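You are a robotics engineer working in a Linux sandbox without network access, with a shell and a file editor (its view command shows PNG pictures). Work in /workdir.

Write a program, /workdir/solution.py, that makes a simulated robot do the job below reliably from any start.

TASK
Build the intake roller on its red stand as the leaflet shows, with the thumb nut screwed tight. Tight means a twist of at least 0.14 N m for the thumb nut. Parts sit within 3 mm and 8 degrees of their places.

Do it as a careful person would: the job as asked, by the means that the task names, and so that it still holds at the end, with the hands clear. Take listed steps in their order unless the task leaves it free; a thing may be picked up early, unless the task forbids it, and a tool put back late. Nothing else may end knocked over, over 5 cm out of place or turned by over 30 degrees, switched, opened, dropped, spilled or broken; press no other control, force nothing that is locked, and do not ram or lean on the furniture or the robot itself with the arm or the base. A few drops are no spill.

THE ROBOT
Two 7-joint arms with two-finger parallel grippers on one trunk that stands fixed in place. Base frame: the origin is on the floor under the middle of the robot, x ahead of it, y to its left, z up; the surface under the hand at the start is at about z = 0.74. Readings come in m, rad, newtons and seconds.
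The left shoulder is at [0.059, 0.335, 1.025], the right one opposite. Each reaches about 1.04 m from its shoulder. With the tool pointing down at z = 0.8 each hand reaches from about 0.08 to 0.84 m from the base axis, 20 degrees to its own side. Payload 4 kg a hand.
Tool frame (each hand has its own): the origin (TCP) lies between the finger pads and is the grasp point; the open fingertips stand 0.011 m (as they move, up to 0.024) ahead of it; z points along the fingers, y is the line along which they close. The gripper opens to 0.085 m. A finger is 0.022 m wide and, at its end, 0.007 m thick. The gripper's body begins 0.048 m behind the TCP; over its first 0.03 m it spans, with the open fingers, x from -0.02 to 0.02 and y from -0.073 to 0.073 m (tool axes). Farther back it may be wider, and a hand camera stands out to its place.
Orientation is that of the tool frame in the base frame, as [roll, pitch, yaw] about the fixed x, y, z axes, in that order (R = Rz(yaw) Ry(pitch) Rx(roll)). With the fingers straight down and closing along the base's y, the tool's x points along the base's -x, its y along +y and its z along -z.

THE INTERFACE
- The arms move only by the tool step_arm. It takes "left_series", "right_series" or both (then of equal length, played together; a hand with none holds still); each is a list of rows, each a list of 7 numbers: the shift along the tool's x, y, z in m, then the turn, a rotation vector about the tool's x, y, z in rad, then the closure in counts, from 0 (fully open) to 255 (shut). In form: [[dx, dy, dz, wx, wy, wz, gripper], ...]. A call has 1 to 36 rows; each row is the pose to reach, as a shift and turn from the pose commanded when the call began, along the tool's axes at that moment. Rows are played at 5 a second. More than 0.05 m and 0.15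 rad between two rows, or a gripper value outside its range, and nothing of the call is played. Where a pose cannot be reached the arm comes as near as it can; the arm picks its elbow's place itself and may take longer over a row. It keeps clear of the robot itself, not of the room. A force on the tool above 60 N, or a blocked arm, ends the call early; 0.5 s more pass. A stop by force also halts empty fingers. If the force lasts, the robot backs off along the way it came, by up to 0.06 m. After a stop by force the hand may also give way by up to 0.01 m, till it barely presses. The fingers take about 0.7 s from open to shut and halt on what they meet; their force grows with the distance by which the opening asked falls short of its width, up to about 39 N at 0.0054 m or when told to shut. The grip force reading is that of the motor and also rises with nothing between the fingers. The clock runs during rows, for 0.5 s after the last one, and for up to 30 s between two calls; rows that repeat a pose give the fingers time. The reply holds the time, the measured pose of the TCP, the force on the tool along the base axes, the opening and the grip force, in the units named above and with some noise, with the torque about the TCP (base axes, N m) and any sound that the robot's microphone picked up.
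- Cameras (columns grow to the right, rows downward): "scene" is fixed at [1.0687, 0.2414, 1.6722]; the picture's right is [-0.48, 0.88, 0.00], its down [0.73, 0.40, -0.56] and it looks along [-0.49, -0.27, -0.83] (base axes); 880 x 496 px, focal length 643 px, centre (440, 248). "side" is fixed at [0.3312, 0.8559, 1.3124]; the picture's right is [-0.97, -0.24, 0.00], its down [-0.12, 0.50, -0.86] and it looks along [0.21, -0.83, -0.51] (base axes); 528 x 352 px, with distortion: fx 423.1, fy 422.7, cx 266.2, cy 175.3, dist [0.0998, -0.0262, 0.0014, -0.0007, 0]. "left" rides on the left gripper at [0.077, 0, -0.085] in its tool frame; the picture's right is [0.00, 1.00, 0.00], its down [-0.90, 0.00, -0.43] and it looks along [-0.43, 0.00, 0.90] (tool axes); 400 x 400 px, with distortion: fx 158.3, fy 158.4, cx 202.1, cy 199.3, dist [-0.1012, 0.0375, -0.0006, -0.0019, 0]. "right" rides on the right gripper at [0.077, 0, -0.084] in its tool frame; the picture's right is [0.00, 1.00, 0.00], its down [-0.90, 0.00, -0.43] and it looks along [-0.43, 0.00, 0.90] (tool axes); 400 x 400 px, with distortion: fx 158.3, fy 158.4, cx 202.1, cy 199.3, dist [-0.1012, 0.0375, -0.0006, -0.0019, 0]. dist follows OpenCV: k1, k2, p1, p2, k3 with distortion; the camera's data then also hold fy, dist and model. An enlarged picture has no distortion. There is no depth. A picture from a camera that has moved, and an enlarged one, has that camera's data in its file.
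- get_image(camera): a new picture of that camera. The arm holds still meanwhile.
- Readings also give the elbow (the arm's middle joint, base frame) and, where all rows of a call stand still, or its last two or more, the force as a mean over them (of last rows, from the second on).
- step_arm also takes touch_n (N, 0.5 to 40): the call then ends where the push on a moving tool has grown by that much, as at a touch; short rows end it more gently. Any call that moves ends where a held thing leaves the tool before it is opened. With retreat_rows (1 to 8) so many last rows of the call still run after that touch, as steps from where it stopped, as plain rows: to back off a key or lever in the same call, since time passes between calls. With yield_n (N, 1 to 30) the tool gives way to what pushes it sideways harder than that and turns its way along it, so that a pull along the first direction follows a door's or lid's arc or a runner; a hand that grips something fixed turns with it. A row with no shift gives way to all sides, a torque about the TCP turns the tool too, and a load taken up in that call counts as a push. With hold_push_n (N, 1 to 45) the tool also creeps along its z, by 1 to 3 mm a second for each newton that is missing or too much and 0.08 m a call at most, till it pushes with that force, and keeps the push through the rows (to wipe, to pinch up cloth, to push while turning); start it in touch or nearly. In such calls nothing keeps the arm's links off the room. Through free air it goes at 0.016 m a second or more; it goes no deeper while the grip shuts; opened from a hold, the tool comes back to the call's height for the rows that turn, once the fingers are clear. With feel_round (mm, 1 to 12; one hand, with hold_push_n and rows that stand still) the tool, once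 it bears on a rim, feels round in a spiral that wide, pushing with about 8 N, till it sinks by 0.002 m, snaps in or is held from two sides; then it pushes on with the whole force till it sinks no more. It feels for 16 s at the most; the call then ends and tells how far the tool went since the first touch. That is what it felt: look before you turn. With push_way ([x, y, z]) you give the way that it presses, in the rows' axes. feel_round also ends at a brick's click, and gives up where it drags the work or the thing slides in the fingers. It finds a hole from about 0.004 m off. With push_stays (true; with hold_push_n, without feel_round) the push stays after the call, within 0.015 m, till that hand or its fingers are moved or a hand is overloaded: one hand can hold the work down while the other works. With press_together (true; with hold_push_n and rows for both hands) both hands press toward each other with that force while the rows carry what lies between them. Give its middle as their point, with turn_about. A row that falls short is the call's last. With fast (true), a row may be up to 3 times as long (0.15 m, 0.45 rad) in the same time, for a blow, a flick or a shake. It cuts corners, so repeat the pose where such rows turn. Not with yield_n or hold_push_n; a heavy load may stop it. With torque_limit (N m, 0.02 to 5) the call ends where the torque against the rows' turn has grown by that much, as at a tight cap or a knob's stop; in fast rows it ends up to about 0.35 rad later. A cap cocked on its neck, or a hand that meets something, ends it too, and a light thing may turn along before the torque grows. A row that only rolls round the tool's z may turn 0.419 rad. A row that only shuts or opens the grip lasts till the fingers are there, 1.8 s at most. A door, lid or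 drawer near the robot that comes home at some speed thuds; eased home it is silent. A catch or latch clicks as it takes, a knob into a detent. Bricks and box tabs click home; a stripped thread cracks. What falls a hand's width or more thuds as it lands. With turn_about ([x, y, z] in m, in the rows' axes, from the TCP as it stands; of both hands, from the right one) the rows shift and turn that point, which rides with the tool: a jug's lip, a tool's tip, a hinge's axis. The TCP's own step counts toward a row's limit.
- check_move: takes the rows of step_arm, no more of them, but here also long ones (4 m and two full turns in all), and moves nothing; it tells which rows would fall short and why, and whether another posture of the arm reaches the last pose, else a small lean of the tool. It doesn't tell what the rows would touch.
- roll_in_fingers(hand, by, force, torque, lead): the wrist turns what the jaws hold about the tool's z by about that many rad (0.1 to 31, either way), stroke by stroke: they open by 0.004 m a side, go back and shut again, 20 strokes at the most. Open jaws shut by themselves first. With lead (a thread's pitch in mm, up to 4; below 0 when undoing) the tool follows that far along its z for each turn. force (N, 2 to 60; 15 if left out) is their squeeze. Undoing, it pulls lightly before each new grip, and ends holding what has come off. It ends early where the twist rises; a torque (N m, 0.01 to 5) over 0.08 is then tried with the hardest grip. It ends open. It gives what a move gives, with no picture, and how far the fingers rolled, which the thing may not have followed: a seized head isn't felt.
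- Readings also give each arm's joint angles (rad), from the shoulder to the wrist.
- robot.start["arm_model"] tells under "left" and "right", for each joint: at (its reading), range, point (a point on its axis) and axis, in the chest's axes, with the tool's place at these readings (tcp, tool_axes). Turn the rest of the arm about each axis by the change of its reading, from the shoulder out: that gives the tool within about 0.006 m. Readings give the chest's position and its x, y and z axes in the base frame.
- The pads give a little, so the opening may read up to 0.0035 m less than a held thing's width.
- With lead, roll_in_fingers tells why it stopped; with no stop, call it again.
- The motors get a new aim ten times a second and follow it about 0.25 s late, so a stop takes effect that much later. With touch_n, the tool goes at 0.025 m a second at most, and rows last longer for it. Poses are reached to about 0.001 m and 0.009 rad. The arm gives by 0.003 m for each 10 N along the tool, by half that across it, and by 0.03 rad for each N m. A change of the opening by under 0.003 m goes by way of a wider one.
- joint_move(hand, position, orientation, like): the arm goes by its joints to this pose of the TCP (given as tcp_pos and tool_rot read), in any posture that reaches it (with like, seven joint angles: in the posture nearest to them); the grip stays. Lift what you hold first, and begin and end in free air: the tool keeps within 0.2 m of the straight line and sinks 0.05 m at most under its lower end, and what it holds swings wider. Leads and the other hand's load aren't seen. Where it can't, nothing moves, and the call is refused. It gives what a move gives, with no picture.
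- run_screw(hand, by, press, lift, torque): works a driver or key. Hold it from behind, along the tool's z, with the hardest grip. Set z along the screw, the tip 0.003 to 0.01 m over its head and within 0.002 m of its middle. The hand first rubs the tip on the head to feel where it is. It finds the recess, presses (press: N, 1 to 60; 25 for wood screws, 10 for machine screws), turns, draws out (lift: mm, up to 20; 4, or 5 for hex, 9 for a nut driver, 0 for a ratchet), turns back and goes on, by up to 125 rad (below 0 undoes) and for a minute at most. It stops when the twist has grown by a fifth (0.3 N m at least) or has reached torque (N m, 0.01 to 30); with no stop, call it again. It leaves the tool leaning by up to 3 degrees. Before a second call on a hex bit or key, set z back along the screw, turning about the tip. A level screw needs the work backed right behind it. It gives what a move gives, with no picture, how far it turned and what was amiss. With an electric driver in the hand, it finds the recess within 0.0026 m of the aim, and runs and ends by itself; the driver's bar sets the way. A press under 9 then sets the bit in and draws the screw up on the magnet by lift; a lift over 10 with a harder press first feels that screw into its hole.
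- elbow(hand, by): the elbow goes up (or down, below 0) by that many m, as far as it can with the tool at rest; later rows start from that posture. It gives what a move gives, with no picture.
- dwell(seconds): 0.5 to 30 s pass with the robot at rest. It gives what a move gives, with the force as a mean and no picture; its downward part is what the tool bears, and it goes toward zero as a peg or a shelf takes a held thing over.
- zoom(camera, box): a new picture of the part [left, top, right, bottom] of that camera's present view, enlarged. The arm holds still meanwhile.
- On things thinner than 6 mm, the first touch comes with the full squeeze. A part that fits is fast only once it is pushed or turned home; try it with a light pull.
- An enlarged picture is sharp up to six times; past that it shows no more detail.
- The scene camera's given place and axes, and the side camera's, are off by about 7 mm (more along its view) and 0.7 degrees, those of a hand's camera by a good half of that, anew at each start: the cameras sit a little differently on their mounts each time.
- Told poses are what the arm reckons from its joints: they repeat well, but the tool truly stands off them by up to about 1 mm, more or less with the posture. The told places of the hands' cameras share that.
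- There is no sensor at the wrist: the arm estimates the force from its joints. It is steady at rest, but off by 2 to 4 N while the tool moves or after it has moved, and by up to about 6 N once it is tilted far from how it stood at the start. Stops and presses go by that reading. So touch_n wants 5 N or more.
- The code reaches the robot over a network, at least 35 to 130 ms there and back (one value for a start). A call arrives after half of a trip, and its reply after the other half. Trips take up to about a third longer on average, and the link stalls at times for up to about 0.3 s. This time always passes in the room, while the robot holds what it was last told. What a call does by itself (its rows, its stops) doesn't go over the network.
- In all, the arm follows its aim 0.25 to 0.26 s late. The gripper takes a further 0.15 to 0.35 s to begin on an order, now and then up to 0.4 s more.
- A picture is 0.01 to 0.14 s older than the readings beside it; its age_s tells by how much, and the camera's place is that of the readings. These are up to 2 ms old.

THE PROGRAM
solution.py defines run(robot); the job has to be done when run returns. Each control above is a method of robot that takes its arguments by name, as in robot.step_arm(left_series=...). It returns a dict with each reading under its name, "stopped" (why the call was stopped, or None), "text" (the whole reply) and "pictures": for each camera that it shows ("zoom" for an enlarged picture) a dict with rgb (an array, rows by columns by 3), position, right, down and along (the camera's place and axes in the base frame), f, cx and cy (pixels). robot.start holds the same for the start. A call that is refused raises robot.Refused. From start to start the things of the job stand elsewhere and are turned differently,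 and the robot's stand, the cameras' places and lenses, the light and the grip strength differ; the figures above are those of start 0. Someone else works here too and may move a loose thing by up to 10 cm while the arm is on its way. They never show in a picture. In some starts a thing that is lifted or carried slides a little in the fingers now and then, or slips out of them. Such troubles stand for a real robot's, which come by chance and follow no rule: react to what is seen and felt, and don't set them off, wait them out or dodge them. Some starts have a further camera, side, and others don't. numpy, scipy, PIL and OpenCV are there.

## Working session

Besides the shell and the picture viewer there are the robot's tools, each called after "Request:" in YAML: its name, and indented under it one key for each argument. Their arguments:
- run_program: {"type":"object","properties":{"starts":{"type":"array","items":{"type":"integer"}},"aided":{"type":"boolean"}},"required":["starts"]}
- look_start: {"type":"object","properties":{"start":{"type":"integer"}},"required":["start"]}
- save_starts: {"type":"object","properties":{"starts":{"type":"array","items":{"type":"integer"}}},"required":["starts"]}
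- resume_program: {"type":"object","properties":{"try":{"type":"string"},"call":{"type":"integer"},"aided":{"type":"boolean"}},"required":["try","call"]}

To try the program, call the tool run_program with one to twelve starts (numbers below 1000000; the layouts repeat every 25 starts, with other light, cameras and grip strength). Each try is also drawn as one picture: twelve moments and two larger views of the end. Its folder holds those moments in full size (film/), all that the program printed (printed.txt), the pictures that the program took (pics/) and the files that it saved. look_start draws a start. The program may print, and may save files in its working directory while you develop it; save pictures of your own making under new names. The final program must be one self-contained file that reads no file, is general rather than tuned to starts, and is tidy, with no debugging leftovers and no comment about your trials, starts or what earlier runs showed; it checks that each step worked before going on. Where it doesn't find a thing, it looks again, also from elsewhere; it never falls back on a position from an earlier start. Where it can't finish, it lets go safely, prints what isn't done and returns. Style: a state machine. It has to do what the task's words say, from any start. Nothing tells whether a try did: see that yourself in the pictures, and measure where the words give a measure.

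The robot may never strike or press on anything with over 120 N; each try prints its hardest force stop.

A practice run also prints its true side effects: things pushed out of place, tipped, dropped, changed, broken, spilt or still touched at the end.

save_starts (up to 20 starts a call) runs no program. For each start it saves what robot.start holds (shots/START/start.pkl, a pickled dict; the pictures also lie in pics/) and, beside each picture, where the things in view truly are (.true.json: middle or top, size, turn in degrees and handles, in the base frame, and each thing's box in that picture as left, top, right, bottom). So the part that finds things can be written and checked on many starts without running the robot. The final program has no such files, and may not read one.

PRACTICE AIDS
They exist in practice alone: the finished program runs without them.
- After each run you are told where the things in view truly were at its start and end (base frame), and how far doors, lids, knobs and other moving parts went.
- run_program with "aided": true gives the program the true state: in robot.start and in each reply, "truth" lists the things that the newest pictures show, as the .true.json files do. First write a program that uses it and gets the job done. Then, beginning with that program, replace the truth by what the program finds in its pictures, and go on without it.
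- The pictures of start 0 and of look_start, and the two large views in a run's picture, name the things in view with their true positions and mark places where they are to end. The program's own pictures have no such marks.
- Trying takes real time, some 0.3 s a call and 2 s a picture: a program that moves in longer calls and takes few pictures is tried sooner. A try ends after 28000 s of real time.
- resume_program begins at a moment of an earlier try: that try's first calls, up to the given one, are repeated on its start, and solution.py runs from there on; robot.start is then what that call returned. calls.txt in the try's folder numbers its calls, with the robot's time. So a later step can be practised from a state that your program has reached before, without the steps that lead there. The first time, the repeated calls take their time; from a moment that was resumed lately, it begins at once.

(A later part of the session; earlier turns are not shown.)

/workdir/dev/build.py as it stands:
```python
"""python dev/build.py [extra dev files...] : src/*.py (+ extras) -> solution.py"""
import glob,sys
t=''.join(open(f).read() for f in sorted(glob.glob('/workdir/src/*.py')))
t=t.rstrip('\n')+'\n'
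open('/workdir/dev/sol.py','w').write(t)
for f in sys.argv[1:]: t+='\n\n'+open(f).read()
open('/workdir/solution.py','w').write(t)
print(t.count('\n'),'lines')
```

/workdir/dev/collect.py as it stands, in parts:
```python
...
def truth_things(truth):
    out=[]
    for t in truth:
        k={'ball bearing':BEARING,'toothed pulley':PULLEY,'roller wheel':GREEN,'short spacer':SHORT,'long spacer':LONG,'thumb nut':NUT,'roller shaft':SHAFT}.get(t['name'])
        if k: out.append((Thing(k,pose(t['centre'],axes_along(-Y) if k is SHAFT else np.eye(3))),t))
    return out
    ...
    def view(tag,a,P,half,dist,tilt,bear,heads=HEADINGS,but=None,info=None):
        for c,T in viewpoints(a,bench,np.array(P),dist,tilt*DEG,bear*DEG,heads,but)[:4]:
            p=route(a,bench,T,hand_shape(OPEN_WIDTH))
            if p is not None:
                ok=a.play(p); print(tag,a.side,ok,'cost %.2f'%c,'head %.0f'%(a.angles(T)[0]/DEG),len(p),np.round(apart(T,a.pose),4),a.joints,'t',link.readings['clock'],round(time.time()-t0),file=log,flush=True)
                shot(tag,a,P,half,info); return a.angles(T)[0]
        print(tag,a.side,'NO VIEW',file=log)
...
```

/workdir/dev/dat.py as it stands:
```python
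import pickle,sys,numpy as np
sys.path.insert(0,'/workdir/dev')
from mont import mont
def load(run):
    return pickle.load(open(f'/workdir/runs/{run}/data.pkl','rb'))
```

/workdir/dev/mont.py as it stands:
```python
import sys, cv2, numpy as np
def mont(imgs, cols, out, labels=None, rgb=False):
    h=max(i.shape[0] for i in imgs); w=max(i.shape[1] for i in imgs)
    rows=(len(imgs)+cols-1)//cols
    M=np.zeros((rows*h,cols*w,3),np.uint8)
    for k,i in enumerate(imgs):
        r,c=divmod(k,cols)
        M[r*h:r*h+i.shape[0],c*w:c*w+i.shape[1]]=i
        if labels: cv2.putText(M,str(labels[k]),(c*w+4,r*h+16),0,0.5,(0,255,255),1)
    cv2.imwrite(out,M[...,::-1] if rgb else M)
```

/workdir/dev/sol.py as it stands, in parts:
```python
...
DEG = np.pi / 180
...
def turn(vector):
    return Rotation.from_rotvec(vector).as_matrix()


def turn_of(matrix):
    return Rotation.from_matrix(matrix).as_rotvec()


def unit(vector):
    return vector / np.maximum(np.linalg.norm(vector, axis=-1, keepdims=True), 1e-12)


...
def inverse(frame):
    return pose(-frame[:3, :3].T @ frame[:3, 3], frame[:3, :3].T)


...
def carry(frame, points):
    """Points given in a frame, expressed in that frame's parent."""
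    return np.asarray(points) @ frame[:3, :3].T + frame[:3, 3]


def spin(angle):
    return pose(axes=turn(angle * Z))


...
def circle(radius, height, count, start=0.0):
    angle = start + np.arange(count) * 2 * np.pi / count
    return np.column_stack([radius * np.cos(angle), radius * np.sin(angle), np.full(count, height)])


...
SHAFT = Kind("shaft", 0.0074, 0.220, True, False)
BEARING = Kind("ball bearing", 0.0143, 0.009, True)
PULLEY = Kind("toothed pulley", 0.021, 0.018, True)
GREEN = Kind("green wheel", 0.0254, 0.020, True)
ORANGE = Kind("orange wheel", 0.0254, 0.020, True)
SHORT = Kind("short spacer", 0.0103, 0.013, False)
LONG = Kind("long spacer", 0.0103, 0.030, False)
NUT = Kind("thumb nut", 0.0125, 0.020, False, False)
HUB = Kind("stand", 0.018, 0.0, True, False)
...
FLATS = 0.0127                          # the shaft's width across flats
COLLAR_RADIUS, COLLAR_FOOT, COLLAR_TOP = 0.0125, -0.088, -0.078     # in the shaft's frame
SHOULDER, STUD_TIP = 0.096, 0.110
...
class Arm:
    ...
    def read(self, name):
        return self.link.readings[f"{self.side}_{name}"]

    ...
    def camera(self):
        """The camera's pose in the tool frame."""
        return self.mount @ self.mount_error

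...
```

View /workdir/dev/m1.png

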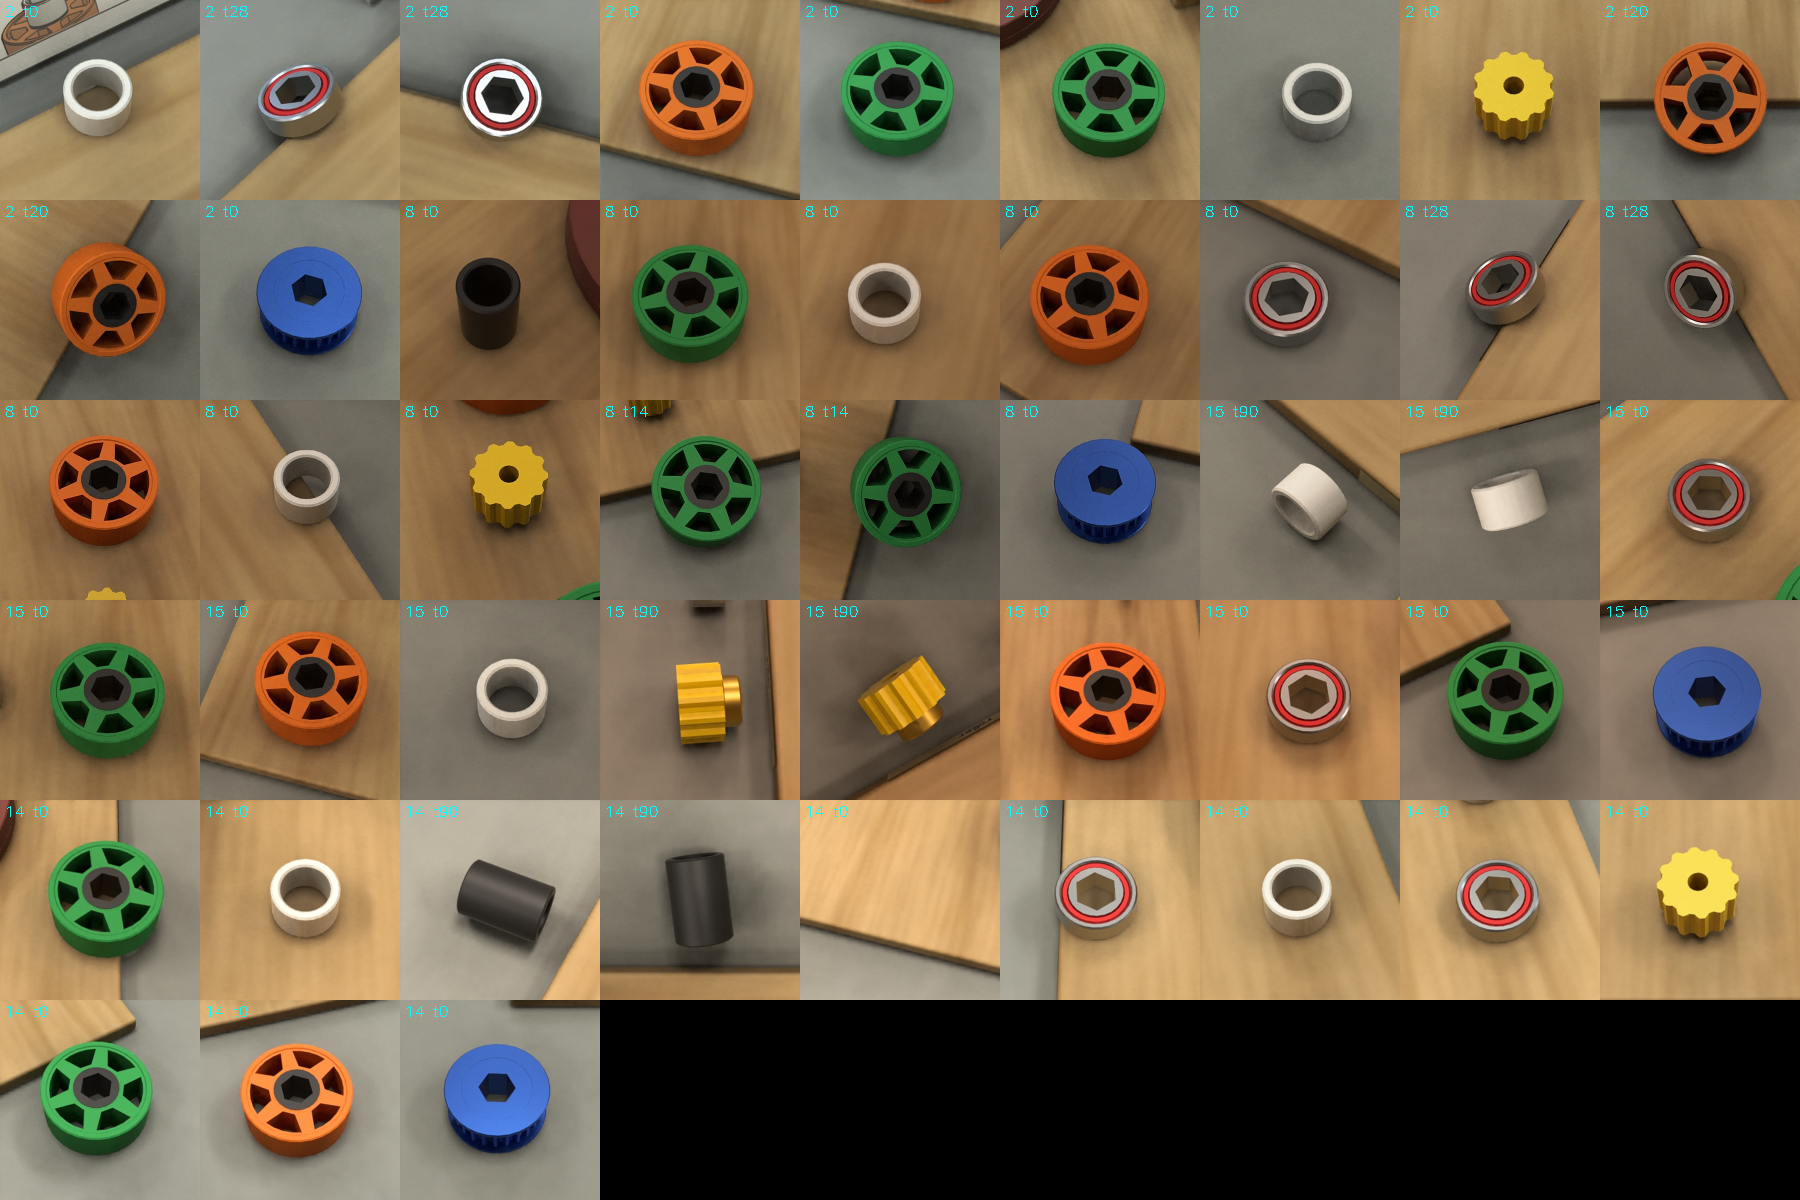

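```bash
cd /workdir && python - <<'E'
import sys; sys.path.insert(0,'/workdir/dev')
from dat import *
import glob,cv2
ims=[];lab=[]
d,T=load('013_start8')
ims+=[x['pic']['rgb'] for x in d if x['tag']=='hub'][:4]
ims+=[x['pic']['rgb'] for x in d if x['tag'].startswith('shaft')]
d,T=load('013_start14')
ims+=[x['pic']['rgb'] for x in d if x['tag']=='hub'][5:6]
ims+=[x['pic']['rgb'] for x in d if x['tag'].startswith('shaft')]
d,T=load('013_start15')
ims+=[x['pic']['rgb'] for x in d if x['tag']=='part' and x['info']['name']=='thumb nut'][:1]
mont(ims,4,'dev/m1.png',rgb=True)
E
ls runs/010_start1/pics | head -50; ls runs/008_start1/pics runs/012_start1/pics
```

```text
044_zoom.json
044_zoom.png
061_zoom.json
061_zoom.png
078_zoom.json
078_zoom.png
095_zoom.json
095_zoom.png
111_zoom.json
111_zoom.png
runs/008_start1/pics:
000_left.json
000_left.png
000_right.json
000_right.png
000_scene.json
000_scene.png
000_side.json
000_side.png
007_zoom.json
007_zoom.png
014_left.json
014_left.png
018_zoom.json
018_zoom.png
020_zoom.json
020_zoom.png
025_zoom.json
025_zoom.png
026_right.json
026_right.png

runs/012_start1/pics:
202_zoom.json
202_zoom.png
205_zoom.json
205_zoom.png
208_zoom.json
208_zoom.png
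210_zoom.json
210_zoom.png
```

View /workdir/dev/m1.png

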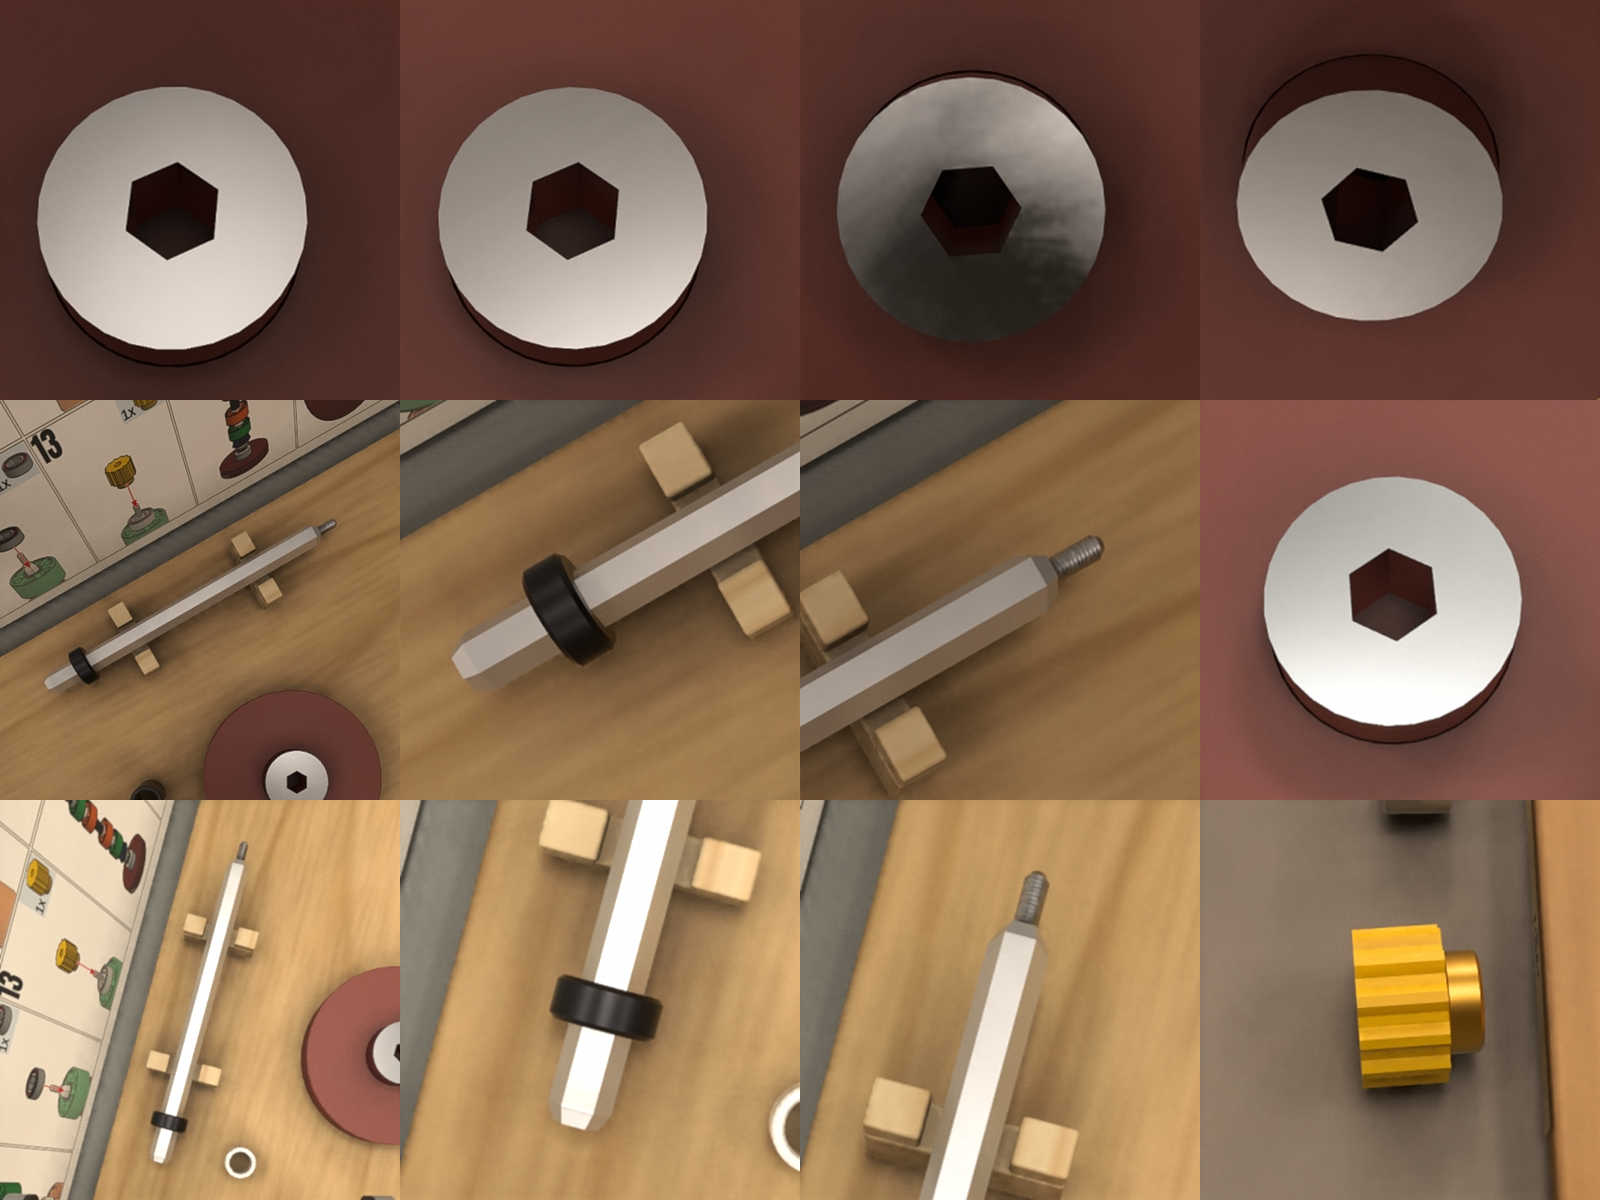

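```bash
cd /workdir && cat > src/30_view.py <<'E'
# ---------------------------------------------------------------------------- pictures

def camera_pose(picture):
    axes = np.column_stack([picture["right"], picture["down"], picture["along"]])
    return pose(picture["position"], Rotation.from_matrix(axes).as_matrix())


def sample(image, pixels):
    pixels = np.asarray(pixels, np.float32)
    values = cv2.remap(image, pixels.reshape(-1, 1, 2), None, cv2.INTER_LINEAR,
                       borderMode=cv2.BORDER_REPLICATE)
    return values.reshape(*pixels.shape[:-1], *image.shape[2:])


class View:
    """An enlarged picture from a hand's camera."""

    def __init__(self, picture, arm):
        self.arm, self.told = arm, camera_pose(picture)
        self.focal, self.centre = picture["f"], np.array([picture["cx"], picture["cy"]]) - 0.5
        self.rgb = cv2.GaussianBlur(picture["rgb"].astype(np.float32), (0, 0), 0.8)
        self.tone = np.sqrt(self.rgb + 4) / 8
        self.size = np.array(self.rgb.shape[1::-1])

    @property
    def pose(self):
        return self.told @ self.arm.mount_error

    @property
    def eye(self):
        return self.pose[:3, 3]

    @property
    def tool(self):
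        return self.told @ inverse(self.arm.mount)

    def project(self, points):
        local = carry(inverse(self.pose), points)
        return self.centre + self.focal * local[..., :2] / np.maximum(local[..., 2:], 1e-3)

    def shows(self, pixels, border=2):
        return ((pixels > border) & (pixels < self.size - 1 - border)).all(-1)

    def scale(self, point):
        """Pixels per metre at a point."""
        return self.focal / carry(inverse(self.pose), point)[..., 2]

    def on_level(self, pixels, height):
        """Where the rays through pixels meet a level plane."""
        flat = (np.asarray(pixels) - self.centre) / self.focal
        rays = np.concatenate([flat, np.ones_like(flat[..., :1])], -1) @ self.pose[:3, :3].T
        return self.eye + rays * (height - self.eye[2]) / np.minimum(rays[..., 2:], -1e-3)


E
cat > src/40_figures.py <<'E'
# ---------------------------------------------------------------------------- how things look

def ring(radius, height):
    """Edge samples are rows of (point, direction)."""
    points = circle(radius, height, int(np.clip(radius / 0.0003, 16, 60)))
    return np.hstack([points, unit(np.cross(Z, points))])


def stroke(a, b, spacing=0.002):
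    count = max(1, round(np.linalg.norm(b - a) / spacing))
    points = a + (np.arange(count)[:, None] + 0.5) / count * (b - a)
    return np.hstack([points, np.tile(unit(b - a), (count, 1))])


def polygon(corners, spacing=0.002):
    return np.vstack([stroke(a, b, spacing) for a, b in zip(corners, np.roll(corners, -1, 0))])


def repeated(edges, count):
    return np.vstack([(edges.reshape(-1, 3) @ turn(angle * Z)).reshape(-1, 6)
                      for angle in np.arange(count) * 2 * np.pi / count])


def on_both_ends(edges):
    return np.vstack([edges, edges * [1, 1, -1, 1, 1, -1]])


@dataclass
class Figure:
    tubes: list             # (inner radius, outer radius, low, high): what is solid
    round_edges: np.ndarray
    spun_edges: np.ndarray  # those that move when the thing turns about its axis
    period: float
    colour: str
    painted: np.ndarray     # points that have this colour

    def sees(self, points, eye):
        """Which points are not hidden by the thing itself from an eye in its own frame."""
        way, seen = eye - points, np.ones(len(points), bool)
        rise = np.where(abs(way[:, 2]) < 1e-9, 1e-9, way[:, 2])
        nearest = -(points * way)[:, :2].sum(1) / np.maximum((way[:, :2] ** 2).sum(1), 1e-12)
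        for inner, outer, low, high in self.tubes:
            ends = np.clip((np.array([[low + SKIN], [high - SKIN]]) - points[:, 2]) / rise, 0, 1)
            first, last = np.sort(ends, 0)
            off_axis = [np.linalg.norm((points + share[:, None] * way)[:, :2], axis=1)
                        for share in (np.clip(nearest, first, last), first, last)]
            seen &= (first == last) | (off_axis[0] > outer - SKIN) | (np.maximum(*off_axis[1:]) < inner + SKIN)
        return seen

    def edges(self, eye, spun=True):
        pieces = [self.round_edges, self.spun_edges if spun else self.spun_edges[:0]]
        distance, bearing = np.hypot(*eye[:2]), np.arctan2(eye[1], eye[0])
        for _, outer, low, high in self.tubes:
            if distance > 2 * outer and (outer != FLATS / 2 or not spun):
                for side in (-1, 1):
                    foot = circle(outer, 0, 1, bearing + side * np.arccos(outer / distance))[0]
                    pieces.append(stroke(foot + (low + 0.001) * Z, foot + (high - 0.001) * Z,
                                         max(0.002, (high - low) / 30)))
        edges = np.vstack(pieces)
        return edges[self.sees(edges[:, :3], eye)]


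def disc_figure(kind, colour, painted, bore, rings, bevel, pattern=()):
    end = kind.height / 2
    rims = [ring(kind.radius, end - bevel), *(ring(radius, end) for radius in rings)]
    spun = [polygon(circle(bore, end, 6)) if kind.hexagonal else np.zeros((0, 6)), *pattern]
    return Figure([(bore, kind.radius, -end + bevel, end - bevel), (bore, kind.radius - bevel, -end, end)][:1 + (bevel > 0)],
                  on_both_ends(np.vstack(rims)), on_both_ends(np.vstack(spun)), 60 * DEG, colour,
                  np.vstack([circle(painted, side * end, 24) for side in (-1, 1)]))


def wheel_figure(kind, colour):
    spokes = [stroke(np.array([0.0135, side * 0.002, 0.01]), np.array([0.0205, side * 0.002, 0.01])) for side in (-1, 1)]
    return disc_figure(kind, colour, 0.0235, BORE, [0.0108], 0.0006, [repeated(np.vstack(spokes), 6)])


def nut_figure():
    lobe = np.array([[np.cos(a * DEG) * r, np.sin(a * DEG) * r, 0] for a, r in
                     ((-15, 0.0112), (-7, 0.0125), (7, 0.0125), (15, 0.0112))])
    outline = repeated(np.vstack([stroke(a, b) for a, b in zip(lobe, lobe[1:])]), 12)
    return Figure([(0.0031, 0.0116, -0.004, 0.01), (0.0031, 0.0075, -0.01, -0.004)],
                  np.vstack([ring(0.0031, 0.01), ring(0.0031, -0.01), ring(0.0075, -0.0095)]),
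                  np.vstack([outline + [0, 0, height, 0, 0, 0] for height in (-0.004, 0.01)]), 30 * DEG, "yellow",
                  np.vstack([circle(0.008, 0.01, 24), circle(0.012, 0.003, 24), circle(0.01, -0.004, 24)]))


def shaft_figure():
    corner, tip = circle(FLATS / 3 ** 0.5, 0, 1)[0], 0.0052
    ribs = repeated(stroke(corner - 0.105 * Z, corner + 0.091 * Z, 0.008), 6)
    ends = [polygon(circle(radius, height, 6)) for radius, height in
            ((corner[0], -0.1055), (tip, -0.11), (corner[0], 0.0915), (tip, SHOULDER))]
    return Figure([(0, FLATS / 2, -0.1055, 0.0915), (0, COLLAR_RADIUS, COLLAR_FOOT, COLLAR_TOP),
                   (0, 0.003, SHOULDER, STUD_TIP), (0, 0.0045, -0.11, SHOULDER)],
                  np.vstack([ring(COLLAR_RADIUS, COLLAR_FOOT + 0.0005), ring(COLLAR_RADIUS, COLLAR_TOP - 0.0005),
                             ring(0.003, STUD_TIP - 0.001)]),
                  np.vstack([ribs, *ends]), 60 * DEG, "black",
                  np.vstack([circle(COLLAR_RADIUS, (COLLAR_FOOT + COLLAR_TOP) / 2, 24), circle(0.01, COLLAR_TOP, 24)]))


SKIN, BORE = 0.0001, 0.0075
FIGURES = {
    SHAFT: shaft_figure(),
    BEARING: disc_figure(BEARING, "red", 0.0112, BORE, [0.010, 0.0123], 0.0005),
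    PULLEY: disc_figure(PULLEY, "blue", 0.015, BORE, [], 0.0),
    GREEN: wheel_figure(GREEN, "green"),
    ORANGE: wheel_figure(ORANGE, "orange"),
    SHORT: disc_figure(SHORT, "white", 0.009, 0.0076, [0.0076], 0.0004),
    LONG: disc_figure(LONG, "black", 0.009, 0.0076, [0.0076], 0.0004),
    NUT: nut_figure(),
    HUB: Figure([(BORE, HUB.radius, -0.011, 0)], ring(HUB.radius, 0), polygon(circle(BORE, 0, 6, 30 * DEG)),
                60 * DEG, "maroon", circle(0.026, -0.011, 24)),
}


E
cat > src/45_fit.py <<'E'
# ---------------------------------------------------------------------------- fitting edges

EDGE_CONTRAST = 0.025       # the step in tone, per pixel, that counts as half an edge


def projected_edges(view, figure, frame, spun=True):
    """A figure's visible edge samples: their points, pixels and unit normals in the picture."""
    edges = figure.edges(carry(inverse(frame), view.eye), spun)
    pixels, ahead = view.project(carry(frame, [edges[:, :3], edges[:, :3] + 1e-4 * edges[:, 3:]]))
    way = (ahead - pixels) / (1e-4 * view.scale(frame[:3, 3]))
    keep = (np.linalg.norm(way, axis=1) > 0.2) & view.shows(pixels)
    return edges[keep, :3], pixels[keep], unit(way[keep, ::-1] * [1, -1])


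def edge_strength(view, pixels, normals, offsets):
    """From 0 to 1: how much of an edge, running the right way, lies at offsets along the normals."""
    line = pixels[:, None] + offsets[:, None] * normals[:, None]
    steps = [np.linalg.norm(sample(view.tone, line + way[:, None]) - sample(view.tone, line - way[:, None]), axis=-1) / 2
             for way in (normals, normals[:, ::-1] * [1, -1])]
    return np.maximum(steps[0] - 0.8 * steps[1], 0)


class Match:
    """Pairs a figure's edge samples with the edges found near them in a view."""

    def __init__(self, view, figure, frame, reach, spun=True):
        self.view = view
        self.points, pixels, self.normals = projected_edges(view, figure, frame, spun)
        self.reach = max(reach * view.scale(frame[:3, 3]), 1.5)
        offsets = np.linspace(-1.5, 1.5, 31) * self.reach
        strength = edge_strength(view, pixels, self.normals, offsets) if len(pixels) else np.zeros((0, 31))
        peaks = (strength > np.roll(strength, 1, 1)) & (strength >= np.roll(strength, -1, 1))
        peaks[:, [0, -1]] = False
        quality = peaks * strength / (strength + EDGE_CONTRAST) * np.exp(-0.5 * (offsets / self.reach) ** 2)
        best = quality.argmax(1)
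        self.quality = quality.max(1)
        self.found = pixels + offsets[best, None] * self.normals

    def misfit(self, frame):
        gaps = ((self.view.project(carry(frame, self.points)) - self.found) * self.normals).sum(1)
        return self.quality * gaps / np.sqrt(np.hypot(1, 2 * gaps / self.reach))


def nudged(frame, change):
    """A pose shifted and turned about its own origin, along the base's axes."""
    return pose(frame[:3, 3] + change[:3], turn(change[3:]) @ frame[:3, :3])


def solve(misfit, count):
    return least_squares(misfit, np.zeros(count), x_scale=1e-3, diff_step=None, max_nfev=6).x


def refine(views, figure, frame, prior, reaches=(0.0015, 0.0008, 0.0004), spun=True):
    """The pose that best fits the edges in the views; `prior` gives further misfits of a pose."""
    for reach in reaches:
        matches = [Match(view, figure, frame, reach, spun) for view in views]

        def misfit(change):
            moved = nudged(frame, change)
            return np.concatenate([*(match.misfit(moved) for match in matches), prior(moved), 3 * change])

        frame = nudged(frame, solve(misfit, 6))
    return frame


def agreement(views, figure, frame, spun=True):
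    """From 0 to 1: how well the views bear out the edges of a figure at a pose."""
    quality = np.concatenate([Match(view, figure, frame, 0.0004, spun).quality for view in views])
    return quality.sum() / max(len(quality), 20)


def best_spin(views, figure, frame):
    spins = [frame @ spin(angle) for angle in np.arange(-0.5, 0.5, 1 / 15) * figure.period]
    return max(spins, key=lambda turned: agreement(views, figure, turned))


def search(view, figure, guesses, reach, spun=False):
    """Slides each guessed pose across the view by up to `reach`; gives the poses, best first."""
    shrink = max(1.0, 0.0007 * view.scale(guesses[0][:3, 3]))
    small = cv2.resize(view.tone, None, fx=1 / shrink, fy=1 / shrink, interpolation=cv2.INTER_AREA)
    gradient = np.stack([cv2.Sobel(small, -1, *order) / 8 for order in ((1, 0), (0, 1))], -1)
    steps = [np.linalg.norm(gradient @ [np.cos(angle), np.sin(angle)], axis=-1) for angle in np.arange(8) * np.pi / 8]
    span = int(reach * view.scale(guesses[0][:3, 3]) / shrink) + 1
    maps = []
    for k in range(8):
        step = np.maximum(steps[k] - 0.8 * steps[k - 4], 0).astype(np.float32)
        maps.append(np.pad(cv2.GaussianBlur(step / (step + 2 * EDGE_CONTRAST), (0, 0), 0.7), span + 1))
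    results = []
    for guess in guesses:
        _, pixels, normals = projected_edges(view, figure, guess, spun)
        bins = np.round(np.arctan2(normals[:, 1], normals[:, 0]) * 8 / np.pi).astype(int) % 8
        total = np.zeros((2 * span + 1, 2 * span + 1), np.float32)
        for (column, row), k in zip(np.round((pixels + 0.5) / shrink + 0.5).astype(int), bins):
            total += maps[k][row:row + 2 * span + 1, column:column + 2 * span + 1]
        row, column = np.unravel_index(total.argmax(), total.shape)
        middle = view.project(guess[:3, 3]) + shrink * (np.array([column, row]) - span)
        results.append((total.max() / max(len(pixels), 20), pose(view.on_level(middle, guess[2, 3]), guess[:3, :3])))
    return [frame for _, frame in sorted(results, key=lambda result: -result[0])]


E
python dev/build.py && cat > dev/vis.py <<'E'
import sys,pickle,glob,numpy as np,cv2,time
sys.path.insert(0,'/workdir/dev')
import sol as M
from sol import *
from mont import mont
np.set_printoptions(precision=4,suppress=True,linewidth=200)
KIND={'ball bearing':BEARING,'toothed pulley':PULLEY,'roller wheel':GREEN,'short spacer':SHORT,'long spacer':LONG,'thumb nut':NUT,'roller shaft':SHAFT}
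class FA:
    def __init__(s,side,mount): s.side=side; s.mount=mount; s.mount_error=np.eye(4)
def load(run):
    d,T=pickle.load(open(f'/workdir/runs/{run}/data.pkl','rb'))
    arms={}
    for x in d:
        a=arms.setdefault(x['side'],FA(x['side'],x['mount'])); x['view']=View(x['pic'],a)
    return d,T,arms
def draw(view,fig,frame,spun=True,label=None,size=None):
    im=np.clip(view.rgb,0,255).astype(np.uint8).copy()
    m=Match(view,fig,frame,0.0004,spun)
    px=view.project(carry(frame,m.points))
    for p,q in zip(px,m.quality):
        cv2.circle(im,tuple(np.round(p*16).astype(int)),20,(0,255,255) if q>0.3 else (255,0,255),-1,cv2.LINE_AA,4)
    if size: im=cv2.resize(im,(size,size),interpolation=cv2.INTER_AREA)
    if label: cv2.putText(im,label,(3,14),0,0.45,(255,255,0),1)
    return im
def rectify(view,frame,z,half,n=400):
    g=(np.arange(n)+0.5-n/2)/n*2*half
    P=np.stack([*np.meshgrid(g,-g),np.full((n,n),z)],-1)
    return cv2.remap(view.rgb,view.project(carry(frame,P)).astype(np.float32),None,cv2.INTER_LINEAR)
RUNS=sorted(r.split('/')[-1] for r in glob.glob('/workdir/runs/013_*'))
E
cat > /tmp/w/t1.py <<'E'
import sys; sys.path.insert(0,'/workdir/dev')
from vis import *
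ims=[]
for run in RUNS:
    d,T,arms=load(run)
    st=[t for t in T if t['name']=='roller stand'][0]['centre']
    H=pose((st[0],st[1],0.779))
    for x in d:
        if x['tag']!='hub': continue
        t=time.time()
        v=x['view']; F=FIGURES[HUB]
        f=search(v,F,[H],0.012)[0]
        prior=lambda T: 300*T[:2,2]
        f=refine([v],F,f,prior,spun=False); f=best_spin([v],F,f); f=refine([v],F,f,prior)
        print(run,x['side'],(f[:3,3]-H[:3,3])*1000,np.degrees(turn_of(f[:3,:3])).round(2),'ag %.2f'%agreement([v],F,f),'%.2fs'%(time.time()-t))
        ims.append(draw(v,F,f,size=300))
mont(ims[:12],6,'/workdir/dev/m1.png',rgb=True)
E
python /tmp/w/t1.py | head -30
```

```text
779 lines
013_start12 left [ 4.9852  2.4553 11.9266] [-0.08  0.01 26.87] ag 0.80 0.04s
013_start12 left [-0.6093  4.073  11.9958] [-0.06 -0.08 20.54] ag 0.77 0.04s
013_start12 left [-0.0408  3.3628 12.7001] [ 0.  -0.  20.6] ag 0.71 0.04s
013_start12 left [ 8.5836  5.0598 13.2731] [  0.03   0.02 -28.06] ag 0.78 0.04s
013_start12 right [ 5.3283 -0.5348  6.4958] [ 0.03 -0.    7.9 ] ag 0.43 0.04s
013_start12 right [-0.6329 -5.4512  7.2167] [  0.02  -0.04 -18.3 ] ag 0.44 0.04s
013_start12 right [-2.1162 -7.1463 13.9951] [ -0.     0.03 -24.17] ag 0.72 0.04s
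013_start12 right [ 9.0815 -8.1228 13.6538] [-0.08  0.19 21.78] ag 0.77 0.04s
013_start14 left [ 0.3592  3.74   15.8661] [ -0.09   0.   -29.07] ag 0.79 0.04s
013_start14 left [-3.6098  0.4925 16.2796] [-0.03 -0.05 19.8 ] ag 0.77 0.05s
013_start14 left [ 4.6211  3.8464 17.3001] [ -0.02   0.   -13.47] ag 0.69 0.04s
013_start14 left [12.8166  2.1243 15.9541] [ -0.01  -0.05 -21.89] ag 0.76 0.05s
013_start14 right [-2.1358 -2.9358 12.267 ] [  0.07   0.02 -29.06] ag 0.79 0.04s
013_start14 right [-5.7228  0.4569  4.1895] [ 0.01 -0.03 -6.87] ag 0.44 0.04s
013_start14 right [ 2.0882 -0.4341 13.2223] [ 0.01 -0.   12.62] ag 0.71 0.04s
013_start14 right [ 7.7814  0.3811 13.89  ] [ 0.04  0.02 22.38] ag 0.75 0.04s
013_start15 left [-2.0795  4.2153 14.3055] [ -0.05   0.   -27.29] ag 0.81 0.05s
013_start15 left [-5.0079 -2.3747 14.385 ] [-0.   -0.05 19.63] ag 0.79 0.04s
013_start15 left [ 5.7712 -0.1488 15.2793] [ 0.   -0.01 -7.53] ag 0.67 0.04s
013_start15 left [12.2521 -1.5666  5.0166] [-0.02 -0.02 24.69] ag 0.45 0.04s
013_start15 right [ 2.6103 -3.4669 14.9413] [ 0.1  -0.01 21.91] ag 0.77 0.04s
013_start15 right [-3.2382 -1.8558 14.0834] [  0.09  -0.1  -30.69] ag 0.79 0.05s
013_start15 right [ 1.3049 -0.8012 15.8629] [-0.01 -0.   22.5 ] ag 0.74 0.04s
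013_start15 right [10.3952 -1.5226  8.1119] [ -0.02  -0.   -30.2 ] ag 0.43 0.04s
013_start16 left [ 0.3774  1.7321 10.3458] [ -0.02  -0.02 -27.62] ag 0.81 0.04s
013_start16 left [-2.1319 -0.652  10.5217] [ -0.01  -0.07 -21.75] ag 0.78 0.04s
013_start16 left [ 0.9324  1.7791 10.3612] [  0.01   0.01 -29.58] ag 0.73 0.04s
013_start16 left [ 7.5229  0.9595 11.5765] [  0.02   0.14 -28.4 ] ag 0.80 0.04s
013_start16 right [ 5.1618 -5.7518 10.1018] [0.04 0.01 8.57] ag 0.48 0.04s
013_start16 right [-2.3986 -5.1387  4.575 ] [  0.     0.01 -11.58] ag 0.45 0.04s
```

```bash
cd /workdir && cat > /tmp/w/t2.py <<'E'
import sys; sys.path.insert(0,'/workdir/dev')
from vis import *
def hubfig(r,b): return Figure([(b, r, -0.011, 0)], ring(r, 0), polygon(circle(b, 0, 6, 30 * DEG)),60 * DEG, "maroon", circle(0.026, -0.011, 24))
for run in RUNS:
    d,T,arms=load(run)
    st=[t for t in T if t['name']=='roller stand'][0]['centre']
    H=pose((st[0],st[1],0.779))
    views=[x['view'] for x in d if x['tag']=='hub']
    F=hubfig(0.0197,0.0075)
    ms=[]
    for v in views:
        f=search(v,F,[H],0.012)[0]
        prior=lambda T: 300*T[:2,2]
        f=refine([v],F,f,prior,spun=False); f=best_spin([v],F,f); f=refine([v],F,f,prior)
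        f=f@spin(-round(turn_of(f[:3,:3])[2]/(60*DEG))*60*DEG)
        m=Match(v,F,f,0.0004); m.p0=m.points.copy(); ms.append(m)
        print('   ',v.arm.side,(f[:3,3]-H[:3,3])*1000,np.degrees(turn_of(f[:3,:3])).round(2),'ag %.2f'%agreement([v],F,f))
    def mis(c):
        for k,a in enumerate(arms.values()): a.mount_error=nudged(np.eye(4),c[6+6*k:12+6*k])
        Hh=nudged(H,np.r_[c[:3],0,0,c[3]])
        out=[]
        for m in ms:
            big=np.hypot(*m.p0[:,:2].T)>0.012
            m.points=m.p0*np.where(big,1+c[4],1+c[5])[:,None]; m.reach=50
            out.append(m.misfit(Hh)/4)
        return np.concatenate(out+[c[6:9]/0.003,c[9:12]/0.007,c[12:15]/0.003,c[15:18]/0.007])
    r=least_squares(mis,np.zeros(18),x_scale=1e-3); c=r.x
    cov=np.linalg.inv(r.jac.T@r.jac)
    print(run,'hub',c[:3]*1000,'yaw %.2f'%np.degrees(c[3]),'R %.2f bore %.2f'%(19.7*(1+c[4]),7.5*(1+c[5])),'L',c[6:12]*1000,'R',c[12:]*1000,'rms %.2f'%(4*np.sqrt(np.mean(r.fun**2))),'sd z %.2f'%(1000*cov[2,2]**.5))
E
python /tmp/w/t2.py | grep -v '^   ' ; python /tmp/w/t2.py | head -8
```

```text
013_start12 hub [ 0.3262  0.2023 -0.1242] yaw 1.67 R 20.71 bore 7.74 L [  4.3106  -4.7369  -9.8436 -22.4095  -9.4962 -36.7011] R [ -5.3399   2.7332  -8.9363   1.9539  -8.8225 -29.9354] rms 2.89 sd z 0.27
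013_start14 hub [-0.3008  0.4505 -1.1901] yaw 1.05 R 20.67 bore 7.70 L [ -0.5001  -1.5508  -3.7704 -19.6171  -8.6737 -23.7305] R [  1.8536   1.2159  -9.1044  11.6861  -0.7502 -21.4589] rms 2.44 sd z 0.29
013_start15 hub [0.8198 0.4316 0.281 ] yaw -0.87 R 21.05 bore 7.88 L [ -3.3717  -6.0683  -9.8919 -28.9939  -8.7213   0.2352] R [ -5.455   -2.0257 -10.5286   0.4366  27.6084  10.3816] rms 2.51 sd z 0.29
013_start16 hub [ 0.7207 -0.3886 -0.4319] yaw -1.33 R 20.63 bore 7.71 L [  2.0122  -0.8842 -11.5836  -1.9542  -6.8772  46.3605] R [-2.225  -1.212  -1.4763 -9.9389 -4.3915 17.7235] rms 2.52 sd z 0.28
013_start2 hub [ 0.3184 -0.5319  0.8415] yaw 0.03 R 20.77 bore 7.76 L [  0.126   -3.0695  -9.3133 -14.3636  -3.5245   5.0405] R [ -3.9921  -0.707  -12.3684  -0.3376   1.1687   0.1657] rms 3.04 sd z 0.37
013_start8 hub [ 0.128   0.1678 -1.641 ] yaw -13.11 R 20.57 bore 7.67 L [ 2.2671  0.1169  3.6445  8.1105 15.9671 -6.8007] R [ -1.0617   1.5434  -6.0392  -5.468  -21.4437 -39.4123] rms 2.91 sd z 0.34
    left [ 4.5662 -1.939  -1.5826] [-0.06 -0.01  0.39] ag 0.93
    left [ 3.5439  2.4528 -1.4753] [-0.   -0.06  0.23] ag 0.93
    left [-1.8381  1.3167 -2.0803] [ 0.02 -0.   -0.55] ag 0.83
    left [-0.0293  3.0612 -1.9545] [-0.01 -0.01 -0.14] ag 0.91
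    right [5.079  5.1861 1.4153] [-0.02 -0.07 -0.6 ] ag 0.93
    right [ 4.8517 -3.6406  1.6022] [-0.07 -0.04 -0.51] ag 0.93
    right [-3.8889 -5.7404 -0.4607] [-0.02  0.02 -0.1 ] ag 0.86
    right [ 0.8951 -6.5943 -1.4195] [-0.1   0.15 -0.07] ag 0.90
```

```bash
cd /workdir && cat > /tmp/w/t3.py <<'E'
import sys; sys.path.insert(0,'/workdir/dev')
from vis import *
d,T,arms=load(RUNS[0])
for x in d[6:16]:
    v=x['view']; D=inverse(x['tool']@x['mount'])@v.told
    print(x['tag'],x['side'],D[:3,3]*1000,np.degrees(turn_of(D[:3,:3])),v.focal,v.centre,x['pic']['age_s'])
E
python /tmp/w/t3.py
```

```text
survey left [ 0.3262 -1.9008 -0.6076] [ 0.0901  0.07   -0.0053] 425.6 [198.8 181.3] 0.025
survey right [-2.044   1.5635  0.3194] [0.1597 0.2117 0.1693] 427.6 [198.8 179.7] 0.045
hub left [-0.8904 -0.8016 -0.7243] [ 0.0587 -0.0418  0.0274] 1035.9 [199.4   8.1] 0.035
hub left [-0.2256 -1.5564 -0.2918] [ 0.183   0.0385 -0.0787] 1037.5 [199.7  11. ] 0.031
hub left [ 0.8935 -1.4551 -0.7985] [ 0.0447  0.097  -0.0741] 1101.6 [199.7 113.3] 0.02
hub left [-0.0863 -2.2595 -0.9743] [ 0.209   0.1931 -0.0616] 1310.6 [204.3 101.4] 0.024
part left [-1.2058 -0.7845 -0.3938] [ 0.0288  0.0353 -0.0105] 1103.5 [203.5 191.2] 0.033
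shaft left [-0.5876 -1.1521 -0.4533] [ 0.2248 -0.0669 -0.0544] 429.6 [200.  322.3] 0.037
shaft_end left [-0.5406 -0.9275 -0.9507] [ 0.2844 -0.1201 -0.0609] 1284.4 [294.6 213.8] 0.035
shaft_end left [-0.4952 -0.711  -0.7481] [ 0.3006 -0.1122 -0.0636] 1214.0 [118.5 868.2] 0.042
```

```bash
cd /workdir && cat > /tmp/w/t2.py <<'E'
import sys; sys.path.insert(0,'/workdir/dev')
from vis import *
def hubfig(r,b): return Figure([(b, r, -0.011, 0)], ring(r, 0), polygon(circle(b, 0, 6, 30 * DEG)),60 * DEG, "maroon", circle(0.026, -0.011, 24))
dep=[]
for run in RUNS:
    d,T,arms=load(run)
    st=[t for t in T if t['name']=='roller stand'][0]['centre']
    H=pose((st[0],st[1],0.779))
    views=[x['view'] for x in d if x['tag']=='hub']
    F=hubfig(0.0197,0.0074)
    seen=[]
    for v in views:
        f=search(v,F,[H],0.012)[0]
        prior=lambda T: 300*T[:2,2]
        f=refine([v],F,f,prior,spun=False); f=best_spin([v],F,f); f=refine([v],F,f,prior)
        f=f@spin(-round(turn_of(f[:3,:3])[2]/(60*DEG))*60*DEG)
        seen.append(inverse(v.pose)@f)
        dep.append(np.linalg.norm(seen[-1][:3,3])/np.linalg.norm(H[:3,3]-v.eye))
    def mis(c):
        for k,a in enumerate(arms.values()): a.mount_error=nudged(np.eye(4),c[4+6*k:10+6*k])
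        Hh=nudged(H,np.r_[c[:3],0,0,c[3]])
        out=[]
        for v,s in zip(views,seen):
            f=v.pose@s
            out.append(np.r_[(f-Hh)[:3,3]/0.0005,turn_of(f[:3,:3]@Hh[:3,:3].T)[2]/0.004])
        return np.concatenate(out+[c[4:7]/0.003,c[7:10]/0.005,c[10:13]/0.003,c[13:16]/0.005])
    r=least_squares(mis,np.zeros(16),x_scale=1e-3); c=r.x
    cov=np.linalg.inv(r.jac.T@r.jac)
    print(run,'hub',c[:3]*1000,'yaw %.2f'%np.degrees(c[3]),'L',(c[4:10]*1000).round(1),'R',(c[10:]*1000).round(1),'sd',(1000*np.diag(cov)[:10]**.5).round(1))
    print('     res mm',(r.fun[:4*len(views)].reshape(-1,4)[:,:3]*0.5).round(1).tolist())
print(np.mean(dep),np.std(dep)/12**.5)
E
python /tmp/w/t2.py; python - <<'E'
import json
print(open('/workdir/runs/010_start1/pics/044_zoom.json').read()[:600])
E
```

```text
013_start12 hub [0.4363 0.1424 0.6019] yaw -0.03 L [ 2.7  0.  -2.4 -2.9  3.6 -0.3] R [-5.3  3.  -0.8 -0.1 -4.6 -4.3] sd [0.2 0.2 0.5 3.5 0.7 0.9 0.5 4.6 3.4 3.8]
     res mm [[1.2, 0.1, -0.2], [0.3, 0.0, -0.1], [0.3, -0.9, -0.1], [0.9, -0.2, -0.1], [-0.6, 1.1, 0.1], [-0.8, 0.3, 0.3], [-1.0, -0.1, 0.0], [-0.2, -0.2, -0.0]]
013_start14 hub [-0.1868  0.5146 -0.0922] yaw 0.01 L [-1.   2.   2.8 -4.7 -3.5 -7.2] R [ 2.   0.2 -1.2  1.1  1.1  3.9] sd [0.2 0.2 0.5 3.5 0.6 0.8 0.5 4.6 3.4 3.8]
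     res mm [[1.1, -0.1, -0.6], [-0.1, -0.2, -0.4], [0.5, -0.3, 0.7], [0.7, -0.1, -0.1], [-0.7, 0.8, 0.3], [-0.4, 0.2, -0.0], [-0.8, -0.1, 0.1], [-0.3, -0.1, 0.0]]
013_start15 hub [1.0488 0.5815 1.4909] yaw -0.25 L [-4.1 -0.  -0.5 -2.6 -3.9  0.3] R [-0.5 -0.5  0.   1.  -0.5  0.7] sd [0.2 0.2 0.5 3.5 0.6 0.8 0.5 4.6 3.4 3.8]
     res mm [[0.6, -0.7, -0.0], [-0.9, -0.5, -0.0], [-0.7, -0.5, 0.1], [0.8, -0.0, -0.4], [0.4, 0.6, 0.6], [0.0, -0.1, -0.3], [-0.6, 0.4, -0.1], [0.3, 0.8, 0.0]]
013_start16 hub [ 0.6501 -0.3919  0.3433] yaw -0.01 L [-0.8  0.4 -4.3  0.4  3.9  5.5] R [-2.9  1.2  5.3 -2.  -1.9 -1.8] sd [0.2 0.2 0.5 3.5 0.7 0.9 0.5 4.6 3.4 3.8]
     res mm [[-0.2, -0.2, 0.2], [-0.5, -0.8, 0.3], [-1.3, 0.4, -0.5], [0.1, -0.2, -0.0], [0.8, 0.1, -0.3], [0.2, 0.3, -0.0], [0.3, 0.7, -0.0], [0.6, -0.2, 0.4]]
013_start2 hub [ 0.2623 -0.7348  1.0496] yaw 0.14 L [-0.1  0.6 -0.5 -0.8 -2.8  0.4] R [-3.3  0.8 -4.1 -0.7 -1.3  0.1] sd [0.3 0.3 0.8 3.8 0.7 0.9 0.8 4.7 3.4 4. ]
     res mm [[0.2, -0.6, 0.1], [-0.4, -0.4, 0.1], [-0.5, -0.5, 0.0], [0.3, 0.1, -0.0], [1.0, 0.5, -0.0], [-0.7, 0.8, -0.1]]
013_start8 hub [-1.1786  0.0158 -1.6018] yaw 2.31 L [  4.4  -0.4   7.   -0.8  -1.6 -49.1] R [-15.5   3.7  -3.8   3.1  74.5  31.7] sd [0.2 0.2 0.6 3.6 0.6 0.8 0.6 4.7 3.4 3.8]
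     res mm [[0.7, 1.0, -0.4], [1.2, -0.6, -0.4], [1.0, -0.6, 0.3], [0.2, 0.6, 0.7], [-0.6, 0.2, 0.0], [-1.2, -0.3, 2.7], [-1.3, -0.3, -2.9]]
0.9977483541612494 0.00568855463577091
{"position": [0.5885, -0.0072, 1.1178], "right": [0.8693, -0.4942, 0.0001], "down": [-0.4338, -0.7633, -0.4788], "along": [0.2367, 0.4161, -0.878], "f": 720.0, "cx": 197.2, "cy": 10.5, "age_s": 0.023}
```

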